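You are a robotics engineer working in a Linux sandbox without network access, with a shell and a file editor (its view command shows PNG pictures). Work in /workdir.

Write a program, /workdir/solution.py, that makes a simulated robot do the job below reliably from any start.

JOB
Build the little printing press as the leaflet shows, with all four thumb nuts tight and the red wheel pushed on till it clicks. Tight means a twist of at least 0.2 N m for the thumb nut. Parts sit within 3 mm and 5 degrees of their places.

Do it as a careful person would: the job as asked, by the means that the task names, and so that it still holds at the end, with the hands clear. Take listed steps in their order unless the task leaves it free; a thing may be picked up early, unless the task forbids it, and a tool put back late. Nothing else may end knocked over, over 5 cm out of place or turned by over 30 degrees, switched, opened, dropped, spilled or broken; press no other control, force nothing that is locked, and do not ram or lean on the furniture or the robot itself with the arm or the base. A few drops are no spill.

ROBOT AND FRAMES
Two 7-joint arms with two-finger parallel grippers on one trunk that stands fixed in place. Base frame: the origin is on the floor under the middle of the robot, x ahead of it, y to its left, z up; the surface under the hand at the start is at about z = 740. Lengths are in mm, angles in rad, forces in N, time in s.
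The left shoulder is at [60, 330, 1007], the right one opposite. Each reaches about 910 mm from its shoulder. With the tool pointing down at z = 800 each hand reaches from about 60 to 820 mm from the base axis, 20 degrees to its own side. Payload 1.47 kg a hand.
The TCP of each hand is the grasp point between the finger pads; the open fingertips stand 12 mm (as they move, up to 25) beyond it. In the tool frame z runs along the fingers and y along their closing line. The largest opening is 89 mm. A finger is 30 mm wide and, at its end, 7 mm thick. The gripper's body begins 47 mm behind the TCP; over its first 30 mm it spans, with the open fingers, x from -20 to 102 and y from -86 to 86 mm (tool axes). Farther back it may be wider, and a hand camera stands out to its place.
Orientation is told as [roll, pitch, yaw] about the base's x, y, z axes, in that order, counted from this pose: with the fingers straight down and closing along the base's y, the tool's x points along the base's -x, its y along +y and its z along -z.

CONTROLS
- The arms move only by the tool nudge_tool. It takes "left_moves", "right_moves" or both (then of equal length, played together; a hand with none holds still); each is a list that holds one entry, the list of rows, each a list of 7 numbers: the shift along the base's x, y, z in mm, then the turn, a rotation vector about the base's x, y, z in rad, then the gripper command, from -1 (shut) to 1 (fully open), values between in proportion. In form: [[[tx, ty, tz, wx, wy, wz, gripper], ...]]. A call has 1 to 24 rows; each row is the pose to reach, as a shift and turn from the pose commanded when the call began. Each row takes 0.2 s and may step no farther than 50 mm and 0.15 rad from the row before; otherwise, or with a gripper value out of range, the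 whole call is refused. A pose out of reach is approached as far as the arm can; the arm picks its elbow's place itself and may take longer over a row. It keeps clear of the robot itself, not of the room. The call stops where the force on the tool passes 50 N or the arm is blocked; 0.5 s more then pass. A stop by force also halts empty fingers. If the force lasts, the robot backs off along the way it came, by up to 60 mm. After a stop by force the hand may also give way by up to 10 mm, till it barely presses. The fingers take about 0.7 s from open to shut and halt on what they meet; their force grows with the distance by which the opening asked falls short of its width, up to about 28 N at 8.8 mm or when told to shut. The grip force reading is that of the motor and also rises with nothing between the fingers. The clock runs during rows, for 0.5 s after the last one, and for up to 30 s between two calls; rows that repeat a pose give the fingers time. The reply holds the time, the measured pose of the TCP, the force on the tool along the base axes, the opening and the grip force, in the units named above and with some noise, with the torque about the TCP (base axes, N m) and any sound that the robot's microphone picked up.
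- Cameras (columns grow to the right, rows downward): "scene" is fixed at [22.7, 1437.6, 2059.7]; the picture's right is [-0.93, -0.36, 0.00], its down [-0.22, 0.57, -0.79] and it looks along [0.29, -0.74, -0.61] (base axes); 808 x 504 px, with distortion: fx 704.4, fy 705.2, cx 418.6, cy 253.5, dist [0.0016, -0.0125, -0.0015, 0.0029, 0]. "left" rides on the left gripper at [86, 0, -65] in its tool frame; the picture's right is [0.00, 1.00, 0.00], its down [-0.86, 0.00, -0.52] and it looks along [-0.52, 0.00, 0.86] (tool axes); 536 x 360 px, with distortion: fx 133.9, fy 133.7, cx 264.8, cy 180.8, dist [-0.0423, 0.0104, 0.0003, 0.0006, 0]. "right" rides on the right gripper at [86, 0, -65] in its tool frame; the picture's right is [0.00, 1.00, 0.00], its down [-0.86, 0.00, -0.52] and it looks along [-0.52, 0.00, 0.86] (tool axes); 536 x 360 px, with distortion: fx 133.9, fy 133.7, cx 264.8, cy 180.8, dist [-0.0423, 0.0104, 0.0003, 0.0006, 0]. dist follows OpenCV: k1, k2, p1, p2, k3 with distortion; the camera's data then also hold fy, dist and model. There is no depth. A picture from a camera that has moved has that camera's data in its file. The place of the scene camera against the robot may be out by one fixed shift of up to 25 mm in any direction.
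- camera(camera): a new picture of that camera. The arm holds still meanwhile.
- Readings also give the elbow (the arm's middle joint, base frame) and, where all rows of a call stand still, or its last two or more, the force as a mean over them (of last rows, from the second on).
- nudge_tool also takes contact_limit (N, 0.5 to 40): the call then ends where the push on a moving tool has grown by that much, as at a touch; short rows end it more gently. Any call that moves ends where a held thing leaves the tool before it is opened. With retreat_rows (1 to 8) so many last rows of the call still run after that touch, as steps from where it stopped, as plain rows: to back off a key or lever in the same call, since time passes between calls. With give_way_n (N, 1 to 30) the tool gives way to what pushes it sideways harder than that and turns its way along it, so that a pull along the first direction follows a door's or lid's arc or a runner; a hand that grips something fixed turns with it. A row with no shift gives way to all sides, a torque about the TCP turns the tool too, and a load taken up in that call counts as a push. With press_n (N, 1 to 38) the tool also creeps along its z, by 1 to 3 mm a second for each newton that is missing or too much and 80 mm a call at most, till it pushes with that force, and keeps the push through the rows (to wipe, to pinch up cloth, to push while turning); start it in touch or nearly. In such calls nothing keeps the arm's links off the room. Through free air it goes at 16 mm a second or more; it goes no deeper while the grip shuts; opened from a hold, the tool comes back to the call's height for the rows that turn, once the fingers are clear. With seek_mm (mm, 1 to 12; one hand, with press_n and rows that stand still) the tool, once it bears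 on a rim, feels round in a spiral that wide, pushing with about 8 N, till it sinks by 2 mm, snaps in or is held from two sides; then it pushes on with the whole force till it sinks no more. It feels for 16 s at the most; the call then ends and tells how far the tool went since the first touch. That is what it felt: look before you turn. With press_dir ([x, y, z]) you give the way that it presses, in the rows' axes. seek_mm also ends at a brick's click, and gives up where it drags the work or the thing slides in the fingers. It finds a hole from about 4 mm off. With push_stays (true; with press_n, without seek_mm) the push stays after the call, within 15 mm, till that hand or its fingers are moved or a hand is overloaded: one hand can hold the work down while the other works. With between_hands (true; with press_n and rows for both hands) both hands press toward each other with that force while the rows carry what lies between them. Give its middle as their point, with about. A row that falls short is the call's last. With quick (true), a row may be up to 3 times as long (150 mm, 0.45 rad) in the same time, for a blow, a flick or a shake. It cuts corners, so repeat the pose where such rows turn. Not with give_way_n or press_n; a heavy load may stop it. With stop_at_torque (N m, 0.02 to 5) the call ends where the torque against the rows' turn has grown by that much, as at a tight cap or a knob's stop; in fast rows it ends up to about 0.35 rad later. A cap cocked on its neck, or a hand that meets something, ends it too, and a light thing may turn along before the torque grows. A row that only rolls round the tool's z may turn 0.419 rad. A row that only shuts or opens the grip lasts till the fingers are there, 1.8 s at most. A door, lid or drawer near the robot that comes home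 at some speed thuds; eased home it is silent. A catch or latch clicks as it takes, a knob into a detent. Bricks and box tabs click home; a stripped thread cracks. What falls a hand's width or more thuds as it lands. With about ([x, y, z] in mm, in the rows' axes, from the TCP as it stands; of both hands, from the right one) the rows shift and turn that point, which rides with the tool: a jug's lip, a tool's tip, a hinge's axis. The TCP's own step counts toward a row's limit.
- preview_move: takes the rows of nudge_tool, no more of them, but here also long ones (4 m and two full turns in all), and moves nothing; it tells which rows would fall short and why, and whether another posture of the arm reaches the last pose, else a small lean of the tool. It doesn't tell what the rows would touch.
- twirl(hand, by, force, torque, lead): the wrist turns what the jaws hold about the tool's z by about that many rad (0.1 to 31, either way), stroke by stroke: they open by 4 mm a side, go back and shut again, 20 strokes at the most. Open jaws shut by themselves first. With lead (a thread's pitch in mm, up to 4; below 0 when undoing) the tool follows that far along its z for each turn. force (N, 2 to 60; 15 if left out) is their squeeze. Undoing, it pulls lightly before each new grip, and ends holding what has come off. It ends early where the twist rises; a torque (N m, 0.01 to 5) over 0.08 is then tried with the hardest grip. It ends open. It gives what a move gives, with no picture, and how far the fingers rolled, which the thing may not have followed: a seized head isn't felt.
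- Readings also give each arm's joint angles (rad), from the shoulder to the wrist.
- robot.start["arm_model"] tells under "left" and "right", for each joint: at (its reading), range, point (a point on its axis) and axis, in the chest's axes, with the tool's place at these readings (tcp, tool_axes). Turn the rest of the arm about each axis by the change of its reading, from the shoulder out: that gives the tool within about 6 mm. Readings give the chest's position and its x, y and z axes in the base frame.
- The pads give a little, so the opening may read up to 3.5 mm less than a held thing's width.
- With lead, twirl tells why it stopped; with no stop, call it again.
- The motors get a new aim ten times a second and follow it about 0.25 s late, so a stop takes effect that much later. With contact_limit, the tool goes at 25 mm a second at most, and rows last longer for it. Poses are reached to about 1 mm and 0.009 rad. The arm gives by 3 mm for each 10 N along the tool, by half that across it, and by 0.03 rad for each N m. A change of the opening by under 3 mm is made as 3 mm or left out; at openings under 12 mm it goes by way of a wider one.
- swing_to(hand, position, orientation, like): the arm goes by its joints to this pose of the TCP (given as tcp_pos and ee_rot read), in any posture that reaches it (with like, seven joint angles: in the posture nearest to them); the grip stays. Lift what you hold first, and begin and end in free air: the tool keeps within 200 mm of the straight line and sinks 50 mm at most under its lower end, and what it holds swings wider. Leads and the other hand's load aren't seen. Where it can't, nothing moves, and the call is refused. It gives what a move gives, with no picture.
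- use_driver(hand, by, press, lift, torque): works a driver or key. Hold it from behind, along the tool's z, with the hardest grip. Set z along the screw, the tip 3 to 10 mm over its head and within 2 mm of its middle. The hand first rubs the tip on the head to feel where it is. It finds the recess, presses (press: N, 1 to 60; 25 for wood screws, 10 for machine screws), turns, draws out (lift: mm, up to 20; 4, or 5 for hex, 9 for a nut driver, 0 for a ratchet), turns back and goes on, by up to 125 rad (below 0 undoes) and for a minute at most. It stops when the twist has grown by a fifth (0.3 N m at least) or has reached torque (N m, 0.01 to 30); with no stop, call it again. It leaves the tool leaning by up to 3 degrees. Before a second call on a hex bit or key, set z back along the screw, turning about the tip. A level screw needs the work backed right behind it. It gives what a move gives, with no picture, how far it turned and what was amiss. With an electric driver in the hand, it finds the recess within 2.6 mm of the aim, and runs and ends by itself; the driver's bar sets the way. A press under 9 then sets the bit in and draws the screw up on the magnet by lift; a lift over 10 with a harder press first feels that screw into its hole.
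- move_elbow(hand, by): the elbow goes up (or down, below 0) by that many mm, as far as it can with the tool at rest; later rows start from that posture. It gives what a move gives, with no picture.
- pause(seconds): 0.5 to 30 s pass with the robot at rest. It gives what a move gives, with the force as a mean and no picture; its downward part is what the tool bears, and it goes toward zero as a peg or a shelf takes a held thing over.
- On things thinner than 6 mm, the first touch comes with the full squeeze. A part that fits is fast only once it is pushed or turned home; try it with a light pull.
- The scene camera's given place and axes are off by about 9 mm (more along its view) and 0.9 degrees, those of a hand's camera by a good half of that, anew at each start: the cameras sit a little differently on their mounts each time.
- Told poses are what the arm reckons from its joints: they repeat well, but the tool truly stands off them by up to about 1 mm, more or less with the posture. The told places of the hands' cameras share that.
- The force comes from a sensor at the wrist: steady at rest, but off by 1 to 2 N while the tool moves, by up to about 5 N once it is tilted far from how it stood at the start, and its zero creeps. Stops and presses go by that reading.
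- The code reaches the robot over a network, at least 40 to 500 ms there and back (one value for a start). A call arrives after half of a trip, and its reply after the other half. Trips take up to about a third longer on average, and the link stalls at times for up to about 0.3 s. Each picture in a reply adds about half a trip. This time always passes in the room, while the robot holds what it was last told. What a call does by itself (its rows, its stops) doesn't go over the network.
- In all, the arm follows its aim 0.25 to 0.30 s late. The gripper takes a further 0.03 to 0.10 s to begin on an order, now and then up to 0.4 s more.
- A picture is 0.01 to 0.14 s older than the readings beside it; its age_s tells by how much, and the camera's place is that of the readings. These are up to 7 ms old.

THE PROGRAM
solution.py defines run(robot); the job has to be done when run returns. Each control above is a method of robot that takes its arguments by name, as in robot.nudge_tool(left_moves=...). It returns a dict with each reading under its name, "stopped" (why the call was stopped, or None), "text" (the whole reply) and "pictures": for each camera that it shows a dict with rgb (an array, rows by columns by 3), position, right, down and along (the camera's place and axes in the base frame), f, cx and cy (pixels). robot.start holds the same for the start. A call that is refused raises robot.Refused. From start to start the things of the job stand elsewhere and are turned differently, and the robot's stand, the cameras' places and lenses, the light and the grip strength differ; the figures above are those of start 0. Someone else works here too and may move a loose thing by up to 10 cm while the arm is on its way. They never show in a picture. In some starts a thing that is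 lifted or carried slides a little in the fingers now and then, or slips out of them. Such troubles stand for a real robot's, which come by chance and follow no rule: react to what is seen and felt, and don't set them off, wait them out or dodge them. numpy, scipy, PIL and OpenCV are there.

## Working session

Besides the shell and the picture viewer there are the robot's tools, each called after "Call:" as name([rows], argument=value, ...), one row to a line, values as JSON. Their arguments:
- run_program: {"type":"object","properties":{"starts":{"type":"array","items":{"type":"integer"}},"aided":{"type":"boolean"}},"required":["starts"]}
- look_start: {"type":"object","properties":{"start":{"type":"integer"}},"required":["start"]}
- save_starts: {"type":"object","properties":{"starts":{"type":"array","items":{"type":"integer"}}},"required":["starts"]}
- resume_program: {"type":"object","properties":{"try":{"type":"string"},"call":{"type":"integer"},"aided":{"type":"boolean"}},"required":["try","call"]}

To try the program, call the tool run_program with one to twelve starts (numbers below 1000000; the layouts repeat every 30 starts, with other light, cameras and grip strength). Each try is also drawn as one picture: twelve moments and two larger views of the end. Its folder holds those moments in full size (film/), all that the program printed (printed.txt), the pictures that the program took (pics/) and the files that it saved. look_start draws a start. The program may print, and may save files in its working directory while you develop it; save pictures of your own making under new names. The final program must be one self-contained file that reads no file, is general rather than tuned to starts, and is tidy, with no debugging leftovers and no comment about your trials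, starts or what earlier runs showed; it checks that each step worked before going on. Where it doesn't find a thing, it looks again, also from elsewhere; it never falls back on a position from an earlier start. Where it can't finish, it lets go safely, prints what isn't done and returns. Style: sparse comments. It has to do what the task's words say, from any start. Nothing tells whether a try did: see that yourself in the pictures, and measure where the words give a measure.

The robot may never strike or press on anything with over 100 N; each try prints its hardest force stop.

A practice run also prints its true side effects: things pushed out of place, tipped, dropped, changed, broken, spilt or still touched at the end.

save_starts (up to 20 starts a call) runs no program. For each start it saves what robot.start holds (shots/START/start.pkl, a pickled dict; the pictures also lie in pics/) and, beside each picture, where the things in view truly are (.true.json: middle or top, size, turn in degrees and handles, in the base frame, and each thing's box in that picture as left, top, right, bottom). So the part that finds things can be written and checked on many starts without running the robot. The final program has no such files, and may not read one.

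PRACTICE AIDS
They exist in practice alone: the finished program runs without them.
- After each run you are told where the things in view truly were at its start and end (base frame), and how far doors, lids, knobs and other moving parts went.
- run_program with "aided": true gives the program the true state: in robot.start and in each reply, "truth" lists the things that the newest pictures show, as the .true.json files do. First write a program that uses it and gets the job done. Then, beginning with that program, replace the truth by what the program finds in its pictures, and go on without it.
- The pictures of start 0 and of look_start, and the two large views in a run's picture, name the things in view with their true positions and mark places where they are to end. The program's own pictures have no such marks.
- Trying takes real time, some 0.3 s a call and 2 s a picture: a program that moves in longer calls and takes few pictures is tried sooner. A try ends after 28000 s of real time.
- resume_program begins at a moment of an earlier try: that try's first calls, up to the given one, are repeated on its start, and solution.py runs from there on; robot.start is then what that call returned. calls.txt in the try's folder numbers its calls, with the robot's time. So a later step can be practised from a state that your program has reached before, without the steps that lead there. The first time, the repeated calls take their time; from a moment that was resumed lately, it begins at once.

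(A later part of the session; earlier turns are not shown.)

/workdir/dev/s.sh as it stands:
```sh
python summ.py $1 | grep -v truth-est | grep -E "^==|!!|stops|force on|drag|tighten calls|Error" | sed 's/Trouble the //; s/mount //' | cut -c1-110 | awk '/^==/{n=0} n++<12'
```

Call:
run_program(starts=[1146,1147,1148,1149,1150,1151,1152,1153,1154,1155,1156,1157])

```text
start 1146: the program ran to its end; ended at 1531 s after 561 calls; force stops 0; side effects: none; picture: runs/050_start1146/film.png
truly, at the start (base frame, mm): bronze bearing middle [518.0, -312.0, 750.0], turned -146.0 degrees; white bearing middle [381.0, -388.0, 753.0], turned -163.0 degrees; black bridge middle [542.0, -500.0, 753.0], turned -23.0 degrees; white bearing middle [474.0, -609.0, 753.0], turned -10.0 degrees; black bridge middle [423.0, -689.0, 753.0], turned -116.0 degrees; drive roller middle [662.0, -91.0, 766.0], turned -96.0 degrees; dark top roller middle [683.0, -18.0, 768.0], turned -96.0 degrees; orange guide roller middle [689.0, 49.0, 757.0], turned -96.0 degrees; orange guide roller middle [694.0, 99.0, 757.0], turned -96.0 degrees; brown press bed middle [772.0, -552.0, 767.0], turned -100.0 degrees; thumb nut middle [478.0, 85.0, 747.0], turned 175.0 degrees; thumb nut middle [805.0, 144.0, 747.0], turned 138.0 degrees; thumb nut middle [517.0, -225.0, 747.0], turned -98.0 degrees; thumb nut middle [502.0, -151.0, 747.0], turned 157.0 degrees; red hand wheel middle [807.0, -50.0, 798.0], turned -90.0 degrees
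truly, at the end (base frame, mm): bronze bearing middle [590.0, -300.0, 801.0], turned 90.0 degrees; white bearing middle [590.0, -300.0, 853.0], turned -90.0 degrees; black bridge middle [590.0, -300.0, 881.0], turned 90.0 degrees; white bearing middle [710.0, -299.0, 853.0], turned 90.0 degrees; black bridge middle [710.0, -300.0, 881.0], turned -90.0 degrees; drive roller middle [637.0, -300.0, 804.0], turned -90.0 degrees; dark top roller middle [651.0, -299.0, 848.0], turned 90.0 degrees; orange guide roller middle [650.0, -380.0, 813.0], turned 90.0 degrees; orange guide roller middle [650.0, -220.0, 813.0], turned -90.0 degrees; brown press bed middle [650.0, -300.0, 833.0], turned -90.0 degrees; thumb nut middle [710.0, -258.0, 883.0], turned 5.0 degrees; thumb nut middle [590.0, -342.0, 883.0], turned 25.0 degrees; thumb nut middle [590.0, -258.0, 883.0], turned 43.0 degrees; thumb nut middle [710.0, -342.0, 883.0], turned -17.0 degrees; red hand wheel middle [561.0, -300.0, 804.0], turned -90.0 degrees

start 1147: the program ran to its end; ended at 1555 s after 572 calls; force stops 0; side effects: none; picture: runs/050_start1147/film.png
truly, at the start (base frame, mm): bronze bearing middle [464.0, -455.0, 750.0], turned -98.0 degrees; white bearing middle [429.0, -175.0, 753.0], turned -111.0 degrees; black bridge middle [445.0, -381.0, 753.0], turned -153.0 degrees; white bearing middle [539.0, -63.0, 753.0], turned 51.0 degrees; black bridge middle [513.0, -311.0, 753.0], turned 178.0 degrees; drive roller middle [658.0, 144.0, 766.0], turned -98.0 degrees; dark top roller middle [682.0, 217.0, 768.0], turned -98.0 degrees; orange guide roller middle [691.0, 283.0, 757.0], turned -98.0 degrees; orange guide roller middle [698.0, 333.0, 757.0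], turned -98.0 degrees; brown press bed middle [758.0, -334.0, 767.0], turned -79.0 degrees; thumb nut middle [463.0, -107.0, 747.0], turned -57.0 degrees; thumb nut middle [609.0, 61.0, 747.0], turned -147.0 degrees; thumb nut middle [534.0, 14.0, 747.0], turned -83.0 degrees; thumb nut middle [499.0, 242.0, 747.0], turned -98.0 degrees; red hand wheel middle [805.0, 76.0, 798.0], turned -79.0 degrees; roller rest middle [684.0, 232.0, 748.0], turned -98.0 degrees
truly, at the end (base frame, mm): white bearing middle [710.0, -100.0, 853.0], turned -90.0 degrees; black bridge middle [710.0, -100.0, 881.0], turned 90.0 degrees; bronze bearing middle [590.0, -100.0, 801.0], turned -90.0 degrees; white bearing middle [590.0, -100.0, 853.0], turned 90.0 degrees; black bridge middle [590.0, -99.0, 881.0], turned -90.0 degrees; drive roller middle [637.0, -100.0, 804.0], turned -90.0 degrees; dark top roller middle [651.0, -99.0, 848.0], turned 90.0 degrees; orange guide roller middle [650.0, -180.0, 813.0], turned 90.0 degrees; orange guide roller middle [651.0, -20.0, 813.0], turned 90.0 degrees; brown press bed middle [650.0, -99.0, 833.0], turned -90.0 degrees; thumb nut middle [710.0, -58.0, 883.0], turned 79.0 degrees; thumb nut middle [590.0, -142.0, 883.0], turned -30.0 degrees; thumb nut middle [710.0, -142.0, 883.0], turned -50.0 degrees; thumb nut middle [590.0, -58.0, 883.0], turned 94.0 degrees; red hand wheel middle [561.0, -100.0, 804.0], turned -90.0 degrees

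start 1148: the program ran to its end; ended at 1608 s after 616 calls; force stops 0; side effects: none; picture: runs/050_start1148/film.png
truly, at the start (base frame, mm): bronze bearing middle [606.0, -368.0, 750.0], turned -107.0 degrees; white bearing middle [426.0, -305.0, 753.0], turned -125.0 degrees; black bridge middle [502.0, -524.0, 753.0], turned 148.0 degrees; bronze bearing middle [491.0, -88.0, 750.0], turned -137.0 degrees; white bearing middle [551.0, -607.0, 753.0], turned -58.0 degrees; black bridge middle [638.0, -594.0, 753.0], turned 80.0 degrees; drive roller middle [654.0, 95.0, 766.0], turned -101.0 degrees; dark top roller middle [682.0, 166.0, 768.0], turned -101.0 degrees; orange guide roller middle [695.0, 232.0, 757.0], turned -101.0 degrees; orange guide roller middle [704.0, 281.0, 757.0], turned -101.0 degrees; brown press bed middle [728.0, -390.0, 767.0], turned -84.0 degrees; thumb nut middle [416.0, 42.0, 747.0], turned 10.0 degrees; thumb nut middle [878.0, 168.0, 747.0], turned -93.0 degrees; thumb nut middle [539.0, -21.0, 747.0], turned -6.0 degrees; thumb nut middle [566.0, 198.0, 747.0], turned 117.0 degrees; red hand wheel middle [795.0, 6.0, 798.0], turned -89.0 degrees
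truly, at the end (base frame, mm): white bearing middle [590.0, -150.0, 853.0], turned -90.0 degrees; black bridge middle [711.0, -149.0, 881.0], turned -90.0 degrees; bronze bearing middle [590.0, -150.0, 801.0], turned -90.0 degrees; black bridge middle [590.0, -149.0, 881.0], turned 90.0 degrees; drive roller middle [637.0, -150.0, 804.0], turned -90.0 degrees; dark top roller middle [651.0, -150.0, 848.0], turned 90.0 degrees; orange guide roller middle [651.0, -70.0, 813.0], turned 90.0 degrees; orange guide roller middle [651.0, -230.0, 813.0], turned -90.0 degrees; brown press bed middle [650.0, -150.0, 833.0], turned 90.0 degrees; thumb nut middle [710.0, -108.0, 883.0], turned 110.0 degrees; thumb nut middle [590.0, -192.0, 883.0], turned -109.0 degrees; thumb nut middle [710.0, -192.0, 883.0], turned 25.0 degrees; thumb nut middle [590.0, -108.0, 883.0], turned -95.0 degrees; red hand wheel middle [561.0, -150.0, 804.0], turned -90.0 degrees

start 1149: the program ran to its end; ended at 1630 s after 607 calls; force stops 0; side effects: none; picture: runs/050_start1149/film.png
truly, at the start (base frame, mm): bronze bearing middle [610.0, -172.0, 750.0], turned 71.0 degrees; white bearing middle [791.0, -86.0, 753.0], turned 97.0 degrees; black bridge middle [473.0, -5.0, 753.0], turned 23.0 degrees; bronze bearing middle [619.0, -382.0, 750.0], turned 151.0 degrees; white bearing middle [429.0, -119.0, 753.0], turned 94.0 degrees; black bridge middle [501.0, -207.0, 753.0], turned -71.0 degrees; drive roller middle [661.0, 203.0, 766.0], turned -99.0 degrees; dark top roller middle [687.0, 275.0, 768.0], turned -99.0 degrees; orange guide roller middle [697.0, 341.0, 757.0], turned -99.0 degrees; orange guide roller middle [705.0, 390.0, 757.0],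 turned -99.0 degrees; brown press bed middle [783.0, -376.0, 762.0], turned 3.0 degrees; thumb nut middle [409.0, 236.0, 747.0], turned 9.0 degrees; thumb nut middle [502.0, 110.0, 747.0], turned -101.0 degrees; thumb nut middle [487.0, 197.0, 747.0], turned 47.0 degrees; thumb nut middle [666.0, 483.0, 747.0], turned 92.0 degrees; red hand wheel middle [803.0, 58.0, 798.0], turned -55.0 degrees
truly, at the end (base frame, mm): white bearing middle [590.0, 0.0, 853.0], turned 90.0 degrees; black bridge middle [590.0, 0.0, 881.0], turned -90.0 degrees; bronze bearing middle [590.0, 0.0, 801.0], turned -90.0 degrees; white bearing middle [710.0, 0.0, 853.0], turned -90.0 degrees; black bridge middle [711.0, -1.0, 881.0], turned -90.0 degrees; drive roller middle [637.0, 0.0, 804.0], turned -90.0 degrees; dark top roller middle [650.0, 0.0, 848.0], turned 90.0 degrees; orange guide roller middle [649.0, -80.0, 813.0], turned -90.0 degrees; orange guide roller middle [650.0, 80.0, 813.0], turned -90.0 degrees; brown press bed middle [651.0, -1.0, 833.0], turned 90.0 degrees; thumb nut middle [710.0, 42.0, 883.0], turned 15.0 degrees; thumb nut middle [590.0, -42.0, 883.0], turned 64.0 degrees; thumb nut middle [710.0, -42.0, 883.0], turned -82.0 degrees; thumb nut middle [590.0, 42.0, 883.0], turned -77.0 degrees; red hand wheel middle [561.0, 0.0, 804.0], turned -90.0 degrees

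start 1150: the program ran to its end; ended at 1616 s after 587 calls; force stops 0; side effects: none; picture: runs/050_start1150/film.png
truly, at the start (base frame, mm): bronze bearing middle [566.0, -42.0, 750.0], turned -116.0 degrees; white bearing middle [739.0, -318.0, 753.0], turned -58.0 degrees; black bridge middle [478.0, -409.0, 753.0], turned 87.0 degrees; bronze bearing middle [521.0, -184.0, 750.0], turned -154.0 degrees; white bearing middle [566.0, -425.0, 753.0], turned 66.0 degrees; black bridge middle [527.0, -542.0, 753.0], turned -97.0 degrees; drive roller middle [675.0, 17.0, 766.0], turned -91.0 degrees; dark top roller middle [690.0, 91.0, 768.0], turned -91.0 degrees; orange guide roller middle [691.0, 158.0, 757.0], turned -91.0 degrees; orange guide roller middle [692.0, 208.0, 757.0], turned -91.0 degrees; brown press bed middle [775.0, -499.0, 763.0], turned 101.0 degrees; thumb nut middle [583.0, 289.0, 747.0], turned 76.0 degrees; thumb nut middle [462.0, 85.0, 747.0], turned 157.0 degrees; thumb nut middle [477.0, 179.0, 747.0], turned -164.0 degrees; thumb nut middle [517.0, -108.0, 747.0], turned -76.0 degrees; red hand wheel middle [790.0, -130.0, 798.0], turned -70.0 degrees
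truly, at the end (base frame, mm): black bridge middle [710.0, -200.0, 881.0], turned 90.0 degrees; bronze bearing middle [590.0, -200.0, 801.0], turned 90.0 degrees; white bearing middle [590.0, -200.0, 853.0], turned 90.0 degrees; black bridge middle [590.0, -200.0, 881.0], turned -90.0 degrees; drive roller middle [637.0, -200.0, 804.0], turned -90.0 degrees; dark top roller middle [650.0, -200.0, 848.0], turned -90.0 degrees; orange guide roller middle [651.0, -120.0, 813.0], turned 90.0 degrees; orange guide roller middle [650.0, -279.0, 813.0], turned 90.0 degrees; brown press bed middle [651.0, -199.0, 833.0], turned 90.0 degrees; thumb nut middle [590.0, -242.0, 883.0], turned -79.0 degrees; thumb nut middle [710.0, -242.0, 883.0], turned -22.0 degrees; thumb nut middle [710.0, -158.0, 883.0], turned -47.0 degrees; thumb nut middle [590.0, -158.0, 883.0], turned -26.0 degrees; red hand wheel middle [561.0, -200.0, 804.0], turned -90.0 degrees

start 1151: the program ran to its end; ended at 1781 s after 640 calls; force stops 0; side effects: none; picture: runs/050_start1151/film.png
truly, at the start (base frame, mm): bronze bearing middle [433.0, -80.0, 750.0], turned -5.0 degrees; white bearing middle [724.0, -572.0, 753.0], turned 16.0 degrees; black bridge middle [430.0, -256.0, 753.0], turned -46.0 degrees; bronze bearing middle [517.0, -506.0, 750.0], turned -110.0 degrees; white bearing middle [613.0, -534.0, 753.0], turned 44.0 degrees; black bridge middle [502.0, -391.0, 753.0], turned 56.0 degrees; drive roller middle [672.0, 83.0, 766.0], turned -88.0 degrees; dark top roller middle [683.0, 158.0, 768.0], turned -88.0 degrees; orange guide roller middle [681.0, 225.0, 757.0], turned -88.0 degrees; orange guide roller middle [679.0, 275.0, 757.0],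 turned -88.0 degrees; brown press bed middle [678.0, -359.0, 767.0], turned -116.0 degrees; thumb nut middle [542.0, 286.0, 747.0], turned 132.0 degrees; thumb nut middle [504.0, 45.0, 747.0], turned -54.0 degrees; thumb nut middle [415.0, 118.0, 747.0], turned 22.0 degrees; red hand wheel middle [817.0, 92.0, 798.0], turned -114.0 degrees; bed rest middle [678.0, -359.0, 748.0], turned -116.0 degrees
truly, at the end (base frame, mm): bronze bearing middle [590.0, -100.0, 801.0], turned -90.0 degrees; white bearing middle [590.0, -100.0, 853.0], turned 90.0 degrees; black bridge middle [711.0, -101.0, 881.0], turned -90.0 degrees; white bearing middle [710.0, -100.0, 853.0], turned 90.0 degrees; black bridge middle [590.0, -100.0, 881.0], turned 90.0 degrees; drive roller middle [637.0, -100.0, 804.0], turned -90.0 degrees; dark top roller middle [651.0, -100.0, 848.0], turned 90.0 degrees; orange guide roller middle [650.0, -20.0, 813.0], turned 90.0 degrees; orange guide roller middle [651.0, -180.0, 813.0], turned 90.0 degrees; brown press bed middle [651.0, -98.0, 833.0], turned 90.0 degrees; thumb nut middle [710.0, -58.0, 883.0], turned -177.0 degrees; thumb nut middle [590.0, -58.0, 883.0], turned -60.0 degrees; thumb nut middle [710.0, -142.0, 883.0], turned 65.0 degrees; thumb nut middle [590.0, -142.0, 883.0], turned 136.0 degrees; red hand wheel middle [561.0, -100.0, 804.0], turned -90.0 degrees; bed rest middle [678.0, -359.0, 748.0], turned -116.0 degrees

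start 1152: the program ran to its end; ended at 1603 s after 612 calls; force stops 0; side effects: none; picture: runs/050_start1152/film.png
truly, at the start (base frame, mm): bronze bearing middle [590.0, 3.0, 750.0], turned -97.0 degrees; white bearing middle [679.0, -272.0, 753.0], turned -133.0 degrees; black bridge middle [539.0, -347.0, 753.0], turned 179.0 degrees; bronze bearing middle [622.0, -251.0, 750.0], turned -90.0 degrees; white bearing middle [508.0, -283.0, 753.0], turned 104.0 degrees; black bridge middle [656.0, -442.0, 753.0], turned -78.0 degrees; drive roller middle [735.0, 116.0, 766.0], turned -57.0 degrees; dark top roller middle [705.0, 186.0, 768.0], turned -57.0 degrees; orange guide roller middle [668.0, 243.0, 757.0], turned -57.0 degrees; orange guide roller middle [641.0, 284.0, 757.0], turned -57.0 degrees; brown press bed middle [809.0, -398.0, 767.0], turned -90.0 degrees; thumb nut middle [577.0, -118.0, 747.0], turned -11.0 degrees; thumb nut middle [524.0, -141.0, 747.0], turned 65.0 degrees; thumb nut middle [519.0, 12.0, 747.0], turned 133.0 degrees; thumb nut middle [458.0, 97.0, 747.0], turned 99.0 degrees; red hand wheel middle [875.0, 125.0, 798.0], turned -111.0 degrees
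truly, at the end (base frame, mm): bronze bearing middle [640.0, -100.0, 801.0], turned -90.0 degrees; white bearing middle [640.0, -100.0, 853.0], turned -90.0 degrees; black bridge middle [640.0, -99.0, 881.0], turned -90.0 degrees; drive roller middle [687.0, -100.0, 804.0], turned -90.0 degrees; dark top roller middle [701.0, -100.0, 848.0], turned -90.0 degrees; orange guide roller middle [700.0, -180.0, 813.0], turned -90.0 degrees; orange guide roller middle [700.0, -20.0, 813.0], turned -90.0 degrees; brown press bed middle [701.0, -101.0, 833.0], turned -90.0 degrees; thumb nut middle [640.0, -142.0, 883.0], turned -104.0 degrees; thumb nut middle [640.0, -58.0, 883.0], turned -124.0 degrees; red hand wheel middle [611.0, -100.0, 804.0], turned -90.0 degrees

start 1153: the program ran to its end; ended at 1779 s after 642 calls; force stops 0; side effects: none; picture: runs/050_start1153/film.png
truly, at the start (base frame, mm): bronze bearing middle [551.0, -234.0, 750.0], turned 56.0 degrees; white bearing middle [433.0, -68.0, 753.0], turned 99.0 degrees; black bridge middle [505.0, -34.0, 753.0], turned 72.0 degrees; bronze bearing middle [681.0, -370.0, 750.0], turned -64.0 degrees; white bearing middle [530.0, -147.0, 753.0], turned -149.0 degrees; black bridge middle [462.0, -353.0, 753.0], turned 165.0 degrees; drive roller middle [656.0, 220.0, 766.0], turned -76.0 degrees; dark top roller middle [651.0, 296.0, 768.0], turned -76.0 degrees; orange guide roller middle [635.0, 361.0, 757.0], turned -76.0 degrees; orange guide roller middle [622.0, 409.0, 757.0], turned -76.0 degrees; brown press bed middle [718.0, -211.0, 764.0], turned 174.0 degrees; thumb nut middle [399.0, 261.0, 747.0], turned 175.0 degrees; thumb nut middle [441.0, 39.0, 747.0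], turned 145.0 degrees; thumb nut middle [415.0, 322.0, 747.0], turned 109.0 degrees; thumb nut middle [510.0, 146.0, 747.0], turned 46.0 degrees; red hand wheel middle [826.0, 228.0, 798.0], turned -72.0 degrees
truly, at the end (base frame, mm): black bridge middle [590.0, 1.0, 881.0], turned 90.0 degrees; bronze bearing middle [590.0, 0.0, 801.0], turned -90.0 degrees; white bearing middle [590.0, 0.0, 853.0], turned 90.0 degrees; black bridge middle [710.0, 0.0, 881.0], turned -90.0 degrees; drive roller middle [637.0, 0.0, 804.0], turned -90.0 degrees; dark top roller middle [650.0, 0.0, 848.0], turned 90.0 degrees; orange guide roller middle [651.0, -80.0, 813.0], turned -90.0 degrees; orange guide roller middle [650.0, 80.0, 813.0], turned -90.0 degrees; brown press bed middle [650.0, 0.0, 833.0], turned -90.0 degrees; thumb nut middle [590.0, -42.0, 883.0], turned -121.0 degrees; thumb nut middle [710.0, -42.0, 883.0], turned -174.0 degrees; thumb nut middle [710.0, 42.0, 883.0], turned -177.0 degrees; thumb nut middle [590.0, 42.0, 883.0], turned -123.0 degrees; red hand wheel middle [561.0, 0.0, 804.0], turned -90.0 degrees; roller rest middle [647.0, 310.0, 748.0], turned -76.0 degrees

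start 1154: the program ran to its end; ended at 1795 s after 613 calls; force stops 0; side effects: none; picture: runs/050_start1154/film.png
truly, at the start (base frame, mm): bronze bearing middle [517.0, -240.0, 750.0], turned -76.0 degrees; white bearing middle [761.0, -333.0, 753.0], turned -104.0 degrees; black bridge middle [805.0, -97.0, 753.0], turned 76.0 degrees; bronze bearing middle [530.0, 123.0, 750.0], turned -94.0 degrees; white bearing middle [488.0, -133.0, 753.0], turned 98.0 degrees; black bridge middle [357.0, -205.0, 753.0], turned 174.0 degrees; drive roller middle [677.0, 177.0, 766.0], turned -89.0 degrees; dark top roller middle [689.0, 253.0, 768.0], turned -89.0 degrees; orange guide roller middle [688.0, 320.0, 757.0], turned -89.0 degrees; orange guide roller middle [687.0, 370.0, 757.0], turned -89.0 degrees; brown press bed middle [646.0, -258.0, 767.0], turned -78.0 degrees; thumb nut middle [455.0, 104.0, 747.0], turned -92.0 degrees; thumb nut middle [804.0, 55.0, 747.0], turned 132.0 degrees; thumb nut middle [375.0, 39.0, 747.0], turned 15.0 degrees; thumb nut middle [448.0, 303.0, 747.0], turned -16.0 degrees; red hand wheel middle [820.0, 193.0, 798.0], turned -85.0 degrees
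truly, at the end (base frame, mm): white bearing middle [590.0, 0.0, 853.0], turned -90.0 degrees; black bridge middle [590.0, 1.0, 881.0], turned 90.0 degrees; bronze bearing middle [590.0, 0.0, 801.0], turned -90.0 degrees; white bearing middle [710.0, 0.0, 853.0], turned 90.0 degrees; black bridge middle [709.0, 1.0, 881.0], turned 90.0 degrees; drive roller middle [637.0, 0.0, 804.0], turned -90.0 degrees; dark top roller middle [650.0, 0.0, 848.0], turned 90.0 degrees; orange guide roller middle [650.0, -80.0, 813.0], turned -90.0 degrees; orange guide roller middle [650.0, 80.0, 813.0], turned -90.0 degrees; brown press bed middle [650.0, 1.0, 833.0], turned -90.0 degrees; thumb nut middle [590.0, -42.0, 883.0], turned 87.0 degrees; thumb nut middle [710.0, -42.0, 883.0], turned 178.0 degrees; thumb nut middle [590.0, 42.0, 883.0], turned -165.0 degrees; thumb nut middle [710.0, 42.0, 883.0], turned -45.0 degrees; red hand wheel middle [561.0, 0.0, 804.0], turned -90.0 degrees

start 1155: the program ran to its end; ended at 1623 s after 604 calls; force stops 0; side effects: none; picture: runs/050_start1155/film.png
truly, at the start (base frame, mm): bronze bearing middle [537.0, -96.0, 750.0], turned 177.0 degrees; white bearing middle [468.0, -474.0, 753.0], turned 84.0 degrees; black bridge middle [538.0, -273.0, 753.0], turned 135.0 degrees; bronze bearing middle [423.0, -89.0, 750.0], turned -12.0 degrees; white bearing middle [661.0, -498.0, 753.0], turned -62.0 degrees; black bridge middle [385.0, -462.0, 753.0], turned 58.0 degrees; drive roller middle [660.0, 147.0, 766.0], turned -60.0 degrees; dark top roller middle [635.0, 219.0, 768.0], turned -60.0 degrees; orange guide roller middle [601.0, 277.0, 757.0], turned -60.0 degrees; orange guide roller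 middle [575.0, 320.0, 757.0], turned -60.0 degrees; brown press bed middle [753.0, -415.0, 767.0], turned -91.0 degrees; thumb nut middle [482.0, -54.0, 747.0], turned 82.0 degrees; thumb nut middle [482.0, -140.0, 747.0], turned -24.0 degrees; thumb nut middle [426.0, -24.0, 747.0], turned 28.0 degrees; thumb nut middle [890.0, 143.0, 747.0], turned 154.0 degrees; red hand wheel middle [814.0, 100.0, 798.0], turned -76.0 degrees
truly, at the end (base frame, mm): bronze bearing middle [590.0, -100.0, 801.0], turned -90.0 degrees; white bearing middle [590.0, -100.0, 853.0], turned 90.0 degrees; black bridge middle [710.0, -99.0, 881.0], turned 90.0 degrees; black bridge middle [591.0, -99.0, 881.0], turned 90.0 degrees; drive roller middle [637.0, -100.0, 804.0], turned -90.0 degrees; dark top roller middle [651.0, -100.0, 848.0], turned 90.0 degrees; orange guide roller middle [651.0, -20.0, 813.0], turned 90.0 degrees; orange guide roller middle [650.0, -180.0, 813.0], turned 90.0 degrees; brown press bed middle [650.0, -100.0, 833.0], turned -90.0 degrees; thumb nut middle [710.0, -58.0, 883.0], turned -93.0 degrees; thumb nut middle [710.0, -142.0, 883.0], turned 97.0 degrees; thumb nut middle [590.0, -58.0, 883.0], turned -138.0 degrees; thumb nut middle [590.0, -142.0, 883.0], turned 165.0 degrees; red hand wheel middle [561.0, -100.0, 804.0], turned -90.0 degrees

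start 1156: the program ran to its end; ended at 1812 s after 712 calls; force stops 0; side effects: none; picture: runs/050_start1156/film.png
truly, at the start (base frame, mm): bronze bearing middle [623.0, -98.0, 750.0], turned 58.0 degrees; white bearing middle [483.0, -164.0, 753.0], turned -9.0 degrees; black bridge middle [480.0, -31.0, 753.0], turned -164.0 degrees; bronze bearing middle [489.0, -224.0, 750.0], turned 157.0 degrees; white bearing middle [595.0, -191.0, 753.0], turned -112.0 degrees; black bridge middle [560.0, -378.0, 753.0], turned 68.0 degrees; drive roller middle [654.0, 287.0, 766.0], turned -73.0 degrees; dark top roller middle [646.0, 363.0, 768.0], turned -73.0 degrees; orange guide roller middle [626.0, 427.0, 757.0], turned -73.0 degrees; orange guide roller middle [612.0, 475.0, 757.0], turned -73.0 degrees; brown press bed middle [736.0, -225.0, 763.0], turned -77.0 degrees; thumb nut middle [508.0, 106.0, 747.0], turned -112.0 degrees; thumb nut middle [791.0, 120.0, 747.0], turned 158.0 degrees; thumb nut middle [760.0, 504.0, 747.0], turned 115.0 degrees; thumb nut middle [511.0, 413.0, 747.0], turned 61.0 degrees; red hand wheel middle [794.0, 252.0, 798.0], turned -110.0 degrees
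truly, at the end (base frame, mm): bronze bearing middle [590.0, 100.0, 801.0], turned 90.0 degrees; white bearing middle [710.0, 100.0, 853.0], turned -90.0 degrees; black bridge middle [709.0, 100.0, 881.0], turned 90.0 degrees; white bearing middle [590.0, 100.0, 853.0], turned -90.0 degrees; black bridge middle [590.0, 101.0, 881.0], turned 90.0 degrees; drive roller middle [637.0, 100.0, 804.0], turned -90.0 degrees; dark top roller middle [650.0, 100.0, 848.0], turned -90.0 degrees; orange guide roller middle [650.0, 180.0, 813.0], turned -90.0 degrees; orange guide roller middle [649.0, 20.0, 813.0], turned 90.0 degrees; brown press bed middle [650.0, 99.0, 833.0], turned 90.0 degrees; thumb nut middle [590.0, 142.0, 883.0], turned -11.0 degrees; thumb nut middle [710.0, 142.0, 883.0], turned -20.0 degrees; thumb nut middle [590.0, 58.0, 883.0], turned 151.0 degrees; thumb nut middle [710.0, 58.0, 883.0], turned 128.0 degrees; red hand wheel middle [561.0, 100.0, 804.0], turned -90.0 degrees; roller rest middle [641.0, 377.0, 748.0], turned -73.0 degrees

start 1157: the program ran to its end; ended at 1824 s after 595 calls; force stops 0; side effects: none; picture: runs/050_start1157/film.png
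truly, at the start (base frame, mm): bronze bearing middle [538.0, 13.0, 750.0], turned 6.0 degrees; white bearing middle [503.0, -129.0, 753.0], turned -127.0 degrees; black bridge middle [412.0, 34.0, 753.0], turned -70.0 degrees; bronze bearing middle [384.0, -211.0, 750.0], turned -106.0 degrees; white bearing middle [455.0, -321.0, 753.0], turned -132.0 degrees; black bridge middle [545.0, -269.0, 753.0], turned 143.0 degrees; drive roller middle [633.0, 169.0, 766.0], turned -101.0 degrees; dark top roller middle [661.0, 240.0, 768.0], turned -101.0 degrees; orange guide roller middle [673.0, 306.0, 757.0], turned -101.0 degrees; orange guide roller middle [682.0, 355.0, 757.0], turned -101.0 degrees; brown press bed middle [817.0, -407.0, 760.0], turned 6.0 degrees; thumb nut middle [488.0, 403.0, 747.0], turned 179.0 degrees; thumb nut middle [469.0, 289.0, 747.0], turned -24.0 degrees; thumb nut middle [428.0, -118.0, 747.0], turned -30.0 degrees; thumb nut middle [501.0, 126.0, 747.0], turned 10.0 degrees; red hand wheel middle [794.0, 136.0, 798.0], turned -65.0 degrees
truly, at the end (base frame, mm): bronze bearing middle [590.0, -50.0, 801.0], turned 90.0 degrees; white bearing middle [590.0, -50.0, 853.0], turned 90.0 degrees; black bridge middle [710.0, -50.0, 881.0], turned -90.0 degrees; white bearing middle [710.0, -50.0, 853.0], turned 90.0 degrees; black bridge middle [590.0, -50.0, 881.0], turned 90.0 degrees; drive roller middle [637.0, -50.0, 804.0], turned -90.0 degrees; dark top roller middle [650.0, -50.0, 848.0], turned 90.0 degrees; orange guide roller middle [651.0, 30.0, 813.0], turned 90.0 degrees; orange guide roller middle [650.0, -130.0, 813.0], turned -90.0 degrees; brown press bed middle [650.0, -51.0, 833.0], turned 90.0 degrees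; thumb nut middle [590.0, -8.0, 883.0], turned -1.0 degrees; thumb nut middle [590.0, -92.0, 883.0], turned 155.0 degrees; thumb nut middle [710.0, -8.0, 883.0], turned 83.0 degrees; thumb nut middle [710.0, -92.0, 883.0], turned 131.0 degrees; red hand wheel middle [561.0, -50.0, 804.0], turned -90.0 degrees
```

```bash
cd /workdir/dev; sh s.sh 050
```

```text
== 050_start1146  561   1531 end; cpu 50 MB 270
  532 push_home wheel: !! Trouble there is no free way
  tighten calls [37, 41, 40, 44]
== 050_start1147  572   1555 end; cpu 55 MB 257
  tighten calls [43, 42, 41, 39]
== 050_start1148  616   1608 end; cpu 45 MB 267
  247 bridge 0: !! bridge slipped
  248 bridge 0: !! bridge slipped
  263 bridge 0: !! bridge slipped
  tighten calls [39, 46, 62, 45]
== 050_start1149  607   1630 end; cpu 56 MB 272
  583 wheel 0: 5 stops
  tighten calls [58, 54, 41, 44]
== 050_start1150  587   1616 end; cpu 47 MB 270
  tighten calls [43, 43, 52, 38]
== 050_start1151  640   1781 end; cpu 89 MB 257
  325 bridge 1: !! bridge slipped
  tighten calls [40, 53, 45, 43]
== 050_start1152  612   1603 end; cpu 53 MB 259
  219 white bearing 1: !! white bearing was missed
  tighten calls [76, 44, 44, 43]
== 050_start1153  642   1779 end; cpu 64 MB 270
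  146 bed 0: 4 stops
  371 thumb nut 1: !! thumb nut slipped
  tighten calls [44, 45, 41, 51]
== 050_start1154  613   1795 end; cpu 66 MB 272
  95 bronze bearing 1: !! bronze bearing was missed
  tighten calls [41, 47, 38, 38]
== 050_start1155  604   1623 end; cpu 51 MB 259
  251 bridge 0: !! bridge is not where it was
  tighten calls [43, 41, 38, 54]
== 050_start1156  712   1812 end; cpu 58 MB 254
  53 : !! thumb nut is not where it was
  tighten calls [39, 93, 96, 38]
== 050_start1157  595   1824 end; cpu 47 MB 271
  55 bronze bearing 0: 4 stops
  266 bridge 0: !! bridge is not where it was
  tighten calls [45, 43, 43, 47]
```

```bash
cd /workdir/dev; ls; cat build.py; wc -l src/*.py; ls ../runs | tail -15
```

```text
b1.py
b2.py
base.py
base_truth.pkl
build.py
bundle.py
cal.pkl
cal2_0.pkl
cal2_1.pkl
col.pkl
dv.py
e1.py
ed.py
feat.pkl
find0.pkl
find1.pkl
fitdev.py
frame0.pkl
frames_coarse.pkl
geo.py
lab0.pkl
lab1.pkl
labs
m_frame.py
m_frames.py
m_grip.py
m_parts.py
m_wheel.py
mont.py
o0.txt
o1.txt
s.sh
shots.py
sim.py
src
src_old1
src_old10
src_old2
src_old3
src_old4
src_old5
src_old6
src_old7
src_old8
src_old9
state_239.pkl
sub.py
summ.py
t1.py
t2.py
t3.py
t4.py
t5.py
t_1.py
t_10.py
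t_11.py
t_17.py
t_2.py
t_3.py
t_4.py
t_5.py
t_6.py
t_7.py
t_8.py
t_9.py
t_a.py
t_b1.py
t_b10.py
t_b11.py
t_b12.py
t_b2.py
t_b3.py
t_b4.py
t_b5.py
t_b6.py
t_b7.py
t_b8.py
t_b9.py
t_c1.py
t_c10.py
t_c11.py
t_c12.py
t_c13.py
t_c14.py
t_c2.py
t_c3.py
t_c4.py
t_c5.py
t_c6.py
t_c7.py
t_c8.py
t_c9.py
t_cal.py
t_cal2.py
t_chain.py
t_clear.py
t_col.py
t_d.py
t_d1.py
t_d10.py
t_d11.py
t_d12.py
t_d2.py
t_d3.py
t_d4.py
t_d5.py
t_d6.py
t_d7.py
t_d8.py
t_d9.py
t_dbg.py
t_drop.py
t_feas.py
t_feas2.py
t_feat.py
t_feat2.py
t_find.py
t_find2.py
t_fl.py
t_fl2.py
t_fl3.py
t_fr.py
t_g.py
t_hid.py
t_ik.py
t_l.py
t_lab.py
t_lab2.py
t_lay.py
t_leaf.py
t_leaf2.py
t_leaf3.py
t_leaf4.py
t_leaf5.py
t_leaf6.py
t_map.py
t_mark.py
t_model.py
t_n2.py
t_near.py
t_p.py
t_plan.py
t_plot.py
t_r.py
t_rest.py
t_rk.py
t_s.py
t_sl.py
t_sl2.py
t_sup.py
t_v.py
t_w.py
t_why.py
t_x.py
t_y.py
t_z.py
tipped.pkl
train.py
train2.py
truthworld.py
u1.py
u2.py
u3.py
v1.py
v2.py
v3.py
x1.py
x2.py
x3.py
x4.py
x5.py
x6.py
x7.py
x8.py
x_drop.py
x_prec.py
x_survey.py
x_survey2.py
xlib.py
xlog.py
xres.py
import sys,glob
parts=[f for f in sorted(glob.glob('/workdir/dev/src/*.py'))]
extra=sys.argv[1:]
txt=''.join(open(f).read() for f in parts)+''.join('\n\n'+open('/workdir/dev/'+f).read() for f in extra)
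open('/workdir/solution.py','w').write(txt)
compile(txt,'solution.py','exec'); print(len(txt.splitlines()),'lines')
    83 src/a_math.py
    86 src/b_solid.py
   205 src/c_parts.py
   238 src/d_arm.py
    28 src/e0_colours.py
   227 src/e_eye.py
   261 src/f_find.py
   152 src/g_plan.py
   228 src/h_rig.py
   715 src/i_job.py
  2223 total
047_start1143
048_start1137
049_start1098
050_start1146
050_start1147
050_start1148
050_start1149
050_start1150
050_start1151
050_start1152
050_start1153
050_start1154
050_start1155
050_start1156
050_start1157
```

```bash
cd /workdir/dev; awk 'length>130 {print FILENAME": "FNR": "length}' src/*.py; echo; awk 'length>120' src/*.py | wc -l; tail -n 4 src/b_solid.py | cat -A | cut -c1-80; head -n 4 src/c_parts.py | cat -A | cut -c1-80; cat xlog.py | head -80
```

```text
src/e_eye.py: 18: 131
src/f_find.py: 159: 139
src/f_find.py: 238: 135
src/h_rig.py: 84: 133
src/h_rig.py: 219: 133
src/i_job.py: 191: 135
src/i_job.py: 414: 131
src/i_job.py: 466: 133
src/i_job.py: 471: 134
src/i_job.py: 550: 134
src/i_job.py: 576: 138
src/i_job.py: 711: 132

53
                least = min(least, B.distance(apply(M, A.probes), cap), A.distan
    return least$
$
$
$
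$
# ---------------------------------------------------------------- the gripper a
$
import pickle, time, traceback
np.set_printoptions(suppress=True,linewidth=200,precision=2)
NAMES={'bronze bearing':'bronze bearing','drive roller':'drive roller','orange guide roller':'guide roller','brown press bed':'bed','dark top roller':'top roller','white bearing':'white bearing','black bridge':'bridge','thumb nut':'thumb nut','red hand wheel':'wheel'}
LOGF=open('log.txt','a'); X=dict(calls=0,rig=None,depth=0,tag='')
def log(*a):
    r=X['rig']; print(f"{X['calls']:4d} {r.reading['time_s'] if r else 0:6.0f} "+'  '*X['depth']+' '.join(str(x) for x in a),file=LOGF,flush=True)
def dd(A,B): return np.r_[A[:3,3]-B[:3,3],np.degrees(rotvec(A[:3,:3]@B[:3,:3].T))].round(1)
def true_err(thing,T=None):
    c=[t for t in X['rig'].reading.get('truth',[]) if NAMES.get(t['name'])==thing.kind.name]
    if not c: return ''
    T=thing.T if T is None else T
    P=apply(T,thing.solid.corners); m=(P.min(0)+P.max(0))/2 if thing.kind is not DRIVE else apply(T,thing.solid.middle)
    t=min(c,key=lambda t:np.linalg.norm(t['centre']-m)); return f"truth-est {(t['centre']-m).round(1)}"
def show(a):
    if isinstance(a,Thing): return f"{a.kind.name}@{a.middle.round()}"
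    if isinstance(a,Kind): return a.name
    if isinstance(a,Arm): return a.hand
    if isinstance(a,np.ndarray) and a.shape==(2,): return str(a.round())
    if isinstance(a,Plan):
        lean=lambda T:np.degrees(stance(T)[3:]).round()
        return f"<{a.arm.hand} {show(a.thing)} w{a.width} gap{a.gap:.0f} d{a.drop:.0f} {lean(a.thing.T@a.turn@a.hold)}->{lean(a.goal@a.hold)}>"
    if isinstance(a,(int,float,str)): return str(round(a,2) if isinstance(a,float) else a)
    return ''
def wrapm(cls,name,after=None,quiet=False):
    f=getattr(cls,name)
    def g(self,*a,**k):
        if name=='search' and not any(map(self.missing,a[0])): return True
        if not quiet: log(name,*filter(None,map(show,a))); X['depth']+=1
        old=X['tag']; X['tag']=name if not quiet else old
        try:
            r=f(self,*a,**k)
            if after: after(self,r,*a)
            return r
        except (Trouble,Stuck) as e:
            if not getattr(e,'told',0): log('!!',type(e).__name__,e); e.told=1
            raise
        finally:
            X['tag']=old
            if not quiet: X['depth']-=1
    setattr(cls,name,g)
_call=Rig.call
def call(self,name,**k):
    X['rig']=self; X['calls']+=1
    r=_call(self,name,**k)
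    st=r.get('stopped')
    if st and not('contact_limit' in k or 'stop_at_torque' in k) or 'out of reach' in r['text'] or r.get('heard'):
        log('..',name,'stop=',st,'heard=',r.get('heard'),'REACH' if 'out of reach' in r['text'] else '',[(a.hand,a.T[:3,3].round(),a.force.round()) for a in self.arms if a is self.busy])
    if name=='swing_to': log('swing',k['hand'])
    if X['tag']=='tighten' and name=='nudge_tool' and self.busy:
        a=self.busy; n=min((t for t in self.things if t.kind is NUT),key=lambda t:np.linalg.norm(t.middle-a.T[:3,3]))
        X.setdefault('tw',[]).append(('S' if st else 's' if 'stop_at_torque' in k else '')+'%.2f'%(a.get('ft_torque')[2]+np.cross(a.T[:3,3]-n.T[:3,3],a.force)[2]/1000))
    return r
Rig.call=call
_look=Rig.look
def look(self,arm):
    v=_look(self,arm); d=dict(self.reading); d.update(mount=arm.mount,leaflet=self.leaflet,F=self.F,things=[(t.kind.name,t.T,t.seat) for t in self.things],load=(arm.load.kind.name,arm.load.hold,arm.load.width) if arm.load else None)
    d['index']=self.loose(arm.load.kind).index(arm.load) if arm.load and arm.load.seat is None else 0
    d['pictures']={arm.hand:d['pictures'][arm.hand]}
    pickle.dump(d,open(f"shot_{X['calls']:04d}_{arm.hand}_{X['tag']}.pkl",'wb')); return v
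Rig.look=look
def save_state(self):
    pickle.dump(dict(reading={k:v for k,v in self.reading.items() if k!='pictures'},F=self.F,leaflet=self.leaflet,mounts=[a.mount for a in self.arms],asked=[a.asked for a in self.arms],busy=self.busy and self.busy.hand,things=[(t.kind.name,t.T,t.seat) for t in self.things],rests=[([k.name for k in KINDS if k.rest is S][0],T) for S,T in self.rests],slots=[(k.name,T) for k,T in self.slots],open=[(k.name,s) for k,s in self.open],model=self.robot.start['arm_model'] if 'arm_model' in self.robot.start else None),open(f"state_{X['calls']:04d}.pkl",'wb'))
_persist=Builder.persist
def persist(self,step,*a):
    if self.F is not None and not any(arm.load for arm in self.arms): save_state(self)
    return _persist(self,step,*a)
Builder.persist=persist
wrapm(Rig,'survey',lambda s,r:log('F',s.F[:3,3],round(np.degrees(heading(s.F)),2),s.leaflet[:2,3],len(s.things),'things',[k.name for k in KINDS if len(s.loose(k))<len(k.seats)]))
wrapm(Rig,'search',lambda s,r,*a:log('searched',r)); wrapm(Rig,'forget')
def lie(t): return round(float(np.degrees(np.arccos(np.clip(t.T[2,2],-1,1)))))
wrapm(Rig,'search_near',lambda s,r,p:log('near',p.round(),[f"{show(t)} lie{lie(t)} {true_err(t)}" for t in s.things if t.seat is None and np.linalg.norm(t.middle[:2]-p)<120],'missing',[k.name for k in KINDS if s.missing(k)]))
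wrapm(Builder,'slide',lambda s,r,t,*a:log('slid',dd(t.T,s.F)[:3],true_err(t))); wrapm(Builder,'rake'); wrapm(Builder,'drag'); wrapm(Builder,'plan_drag',lambda s,r,t:log('drag plan',r[0] and show(r[0]),r[1]),True); wrapm(Builder,'put_back'); wrapm(Builder,'confirm',None,True); wrapm(Builder,'make_room'); wrapm(Builder,'roll_out',lambda s,r,t:r and log('rolled out'),True)
wrapm(Builder,'mount'); wrapm(Builder,'shift'); wrapm(Builder,'set_down'); wrapm(Builder,'set_in'); wrapm(Builder,'centre_bed',lambda s,r:log('bed',dd(s.seated(BED,0).T,s.seat_pose(BED,0)),true_err(s.seated(BED,0))))
wrapm(Builder,'take',lambda s,r,p,*a:log('held gap',p.arm.gap,true_err(p.thing)))
wrapm(Builder,'push_home',lambda s,r,t:log('pushed'))
wrapm(Builder,'tighten',lambda s,r,t:log('tight',*X.pop('tw')))
wrapm(Builder,'plan_stroke',lambda s,r,t:log('stroke',r[0].hand,len(r[1]),np.degrees(stance(r[1][0])[3:]).round()),True)
wrapm(Builder,'plan_push',lambda s,r,t,*p:log('push',r[0].hand,np.degrees(stance(r[1])[3:]).round()),True)
wrapm(Builder,'gauge',lambda s,r,t,*a:log('gauge',(r[0]-t.T)[:3,3].round(1),round(r[1],2),np.round(r[2],1),true_err(t)),True)
wrapm(Builder,'recover',None,True)
```

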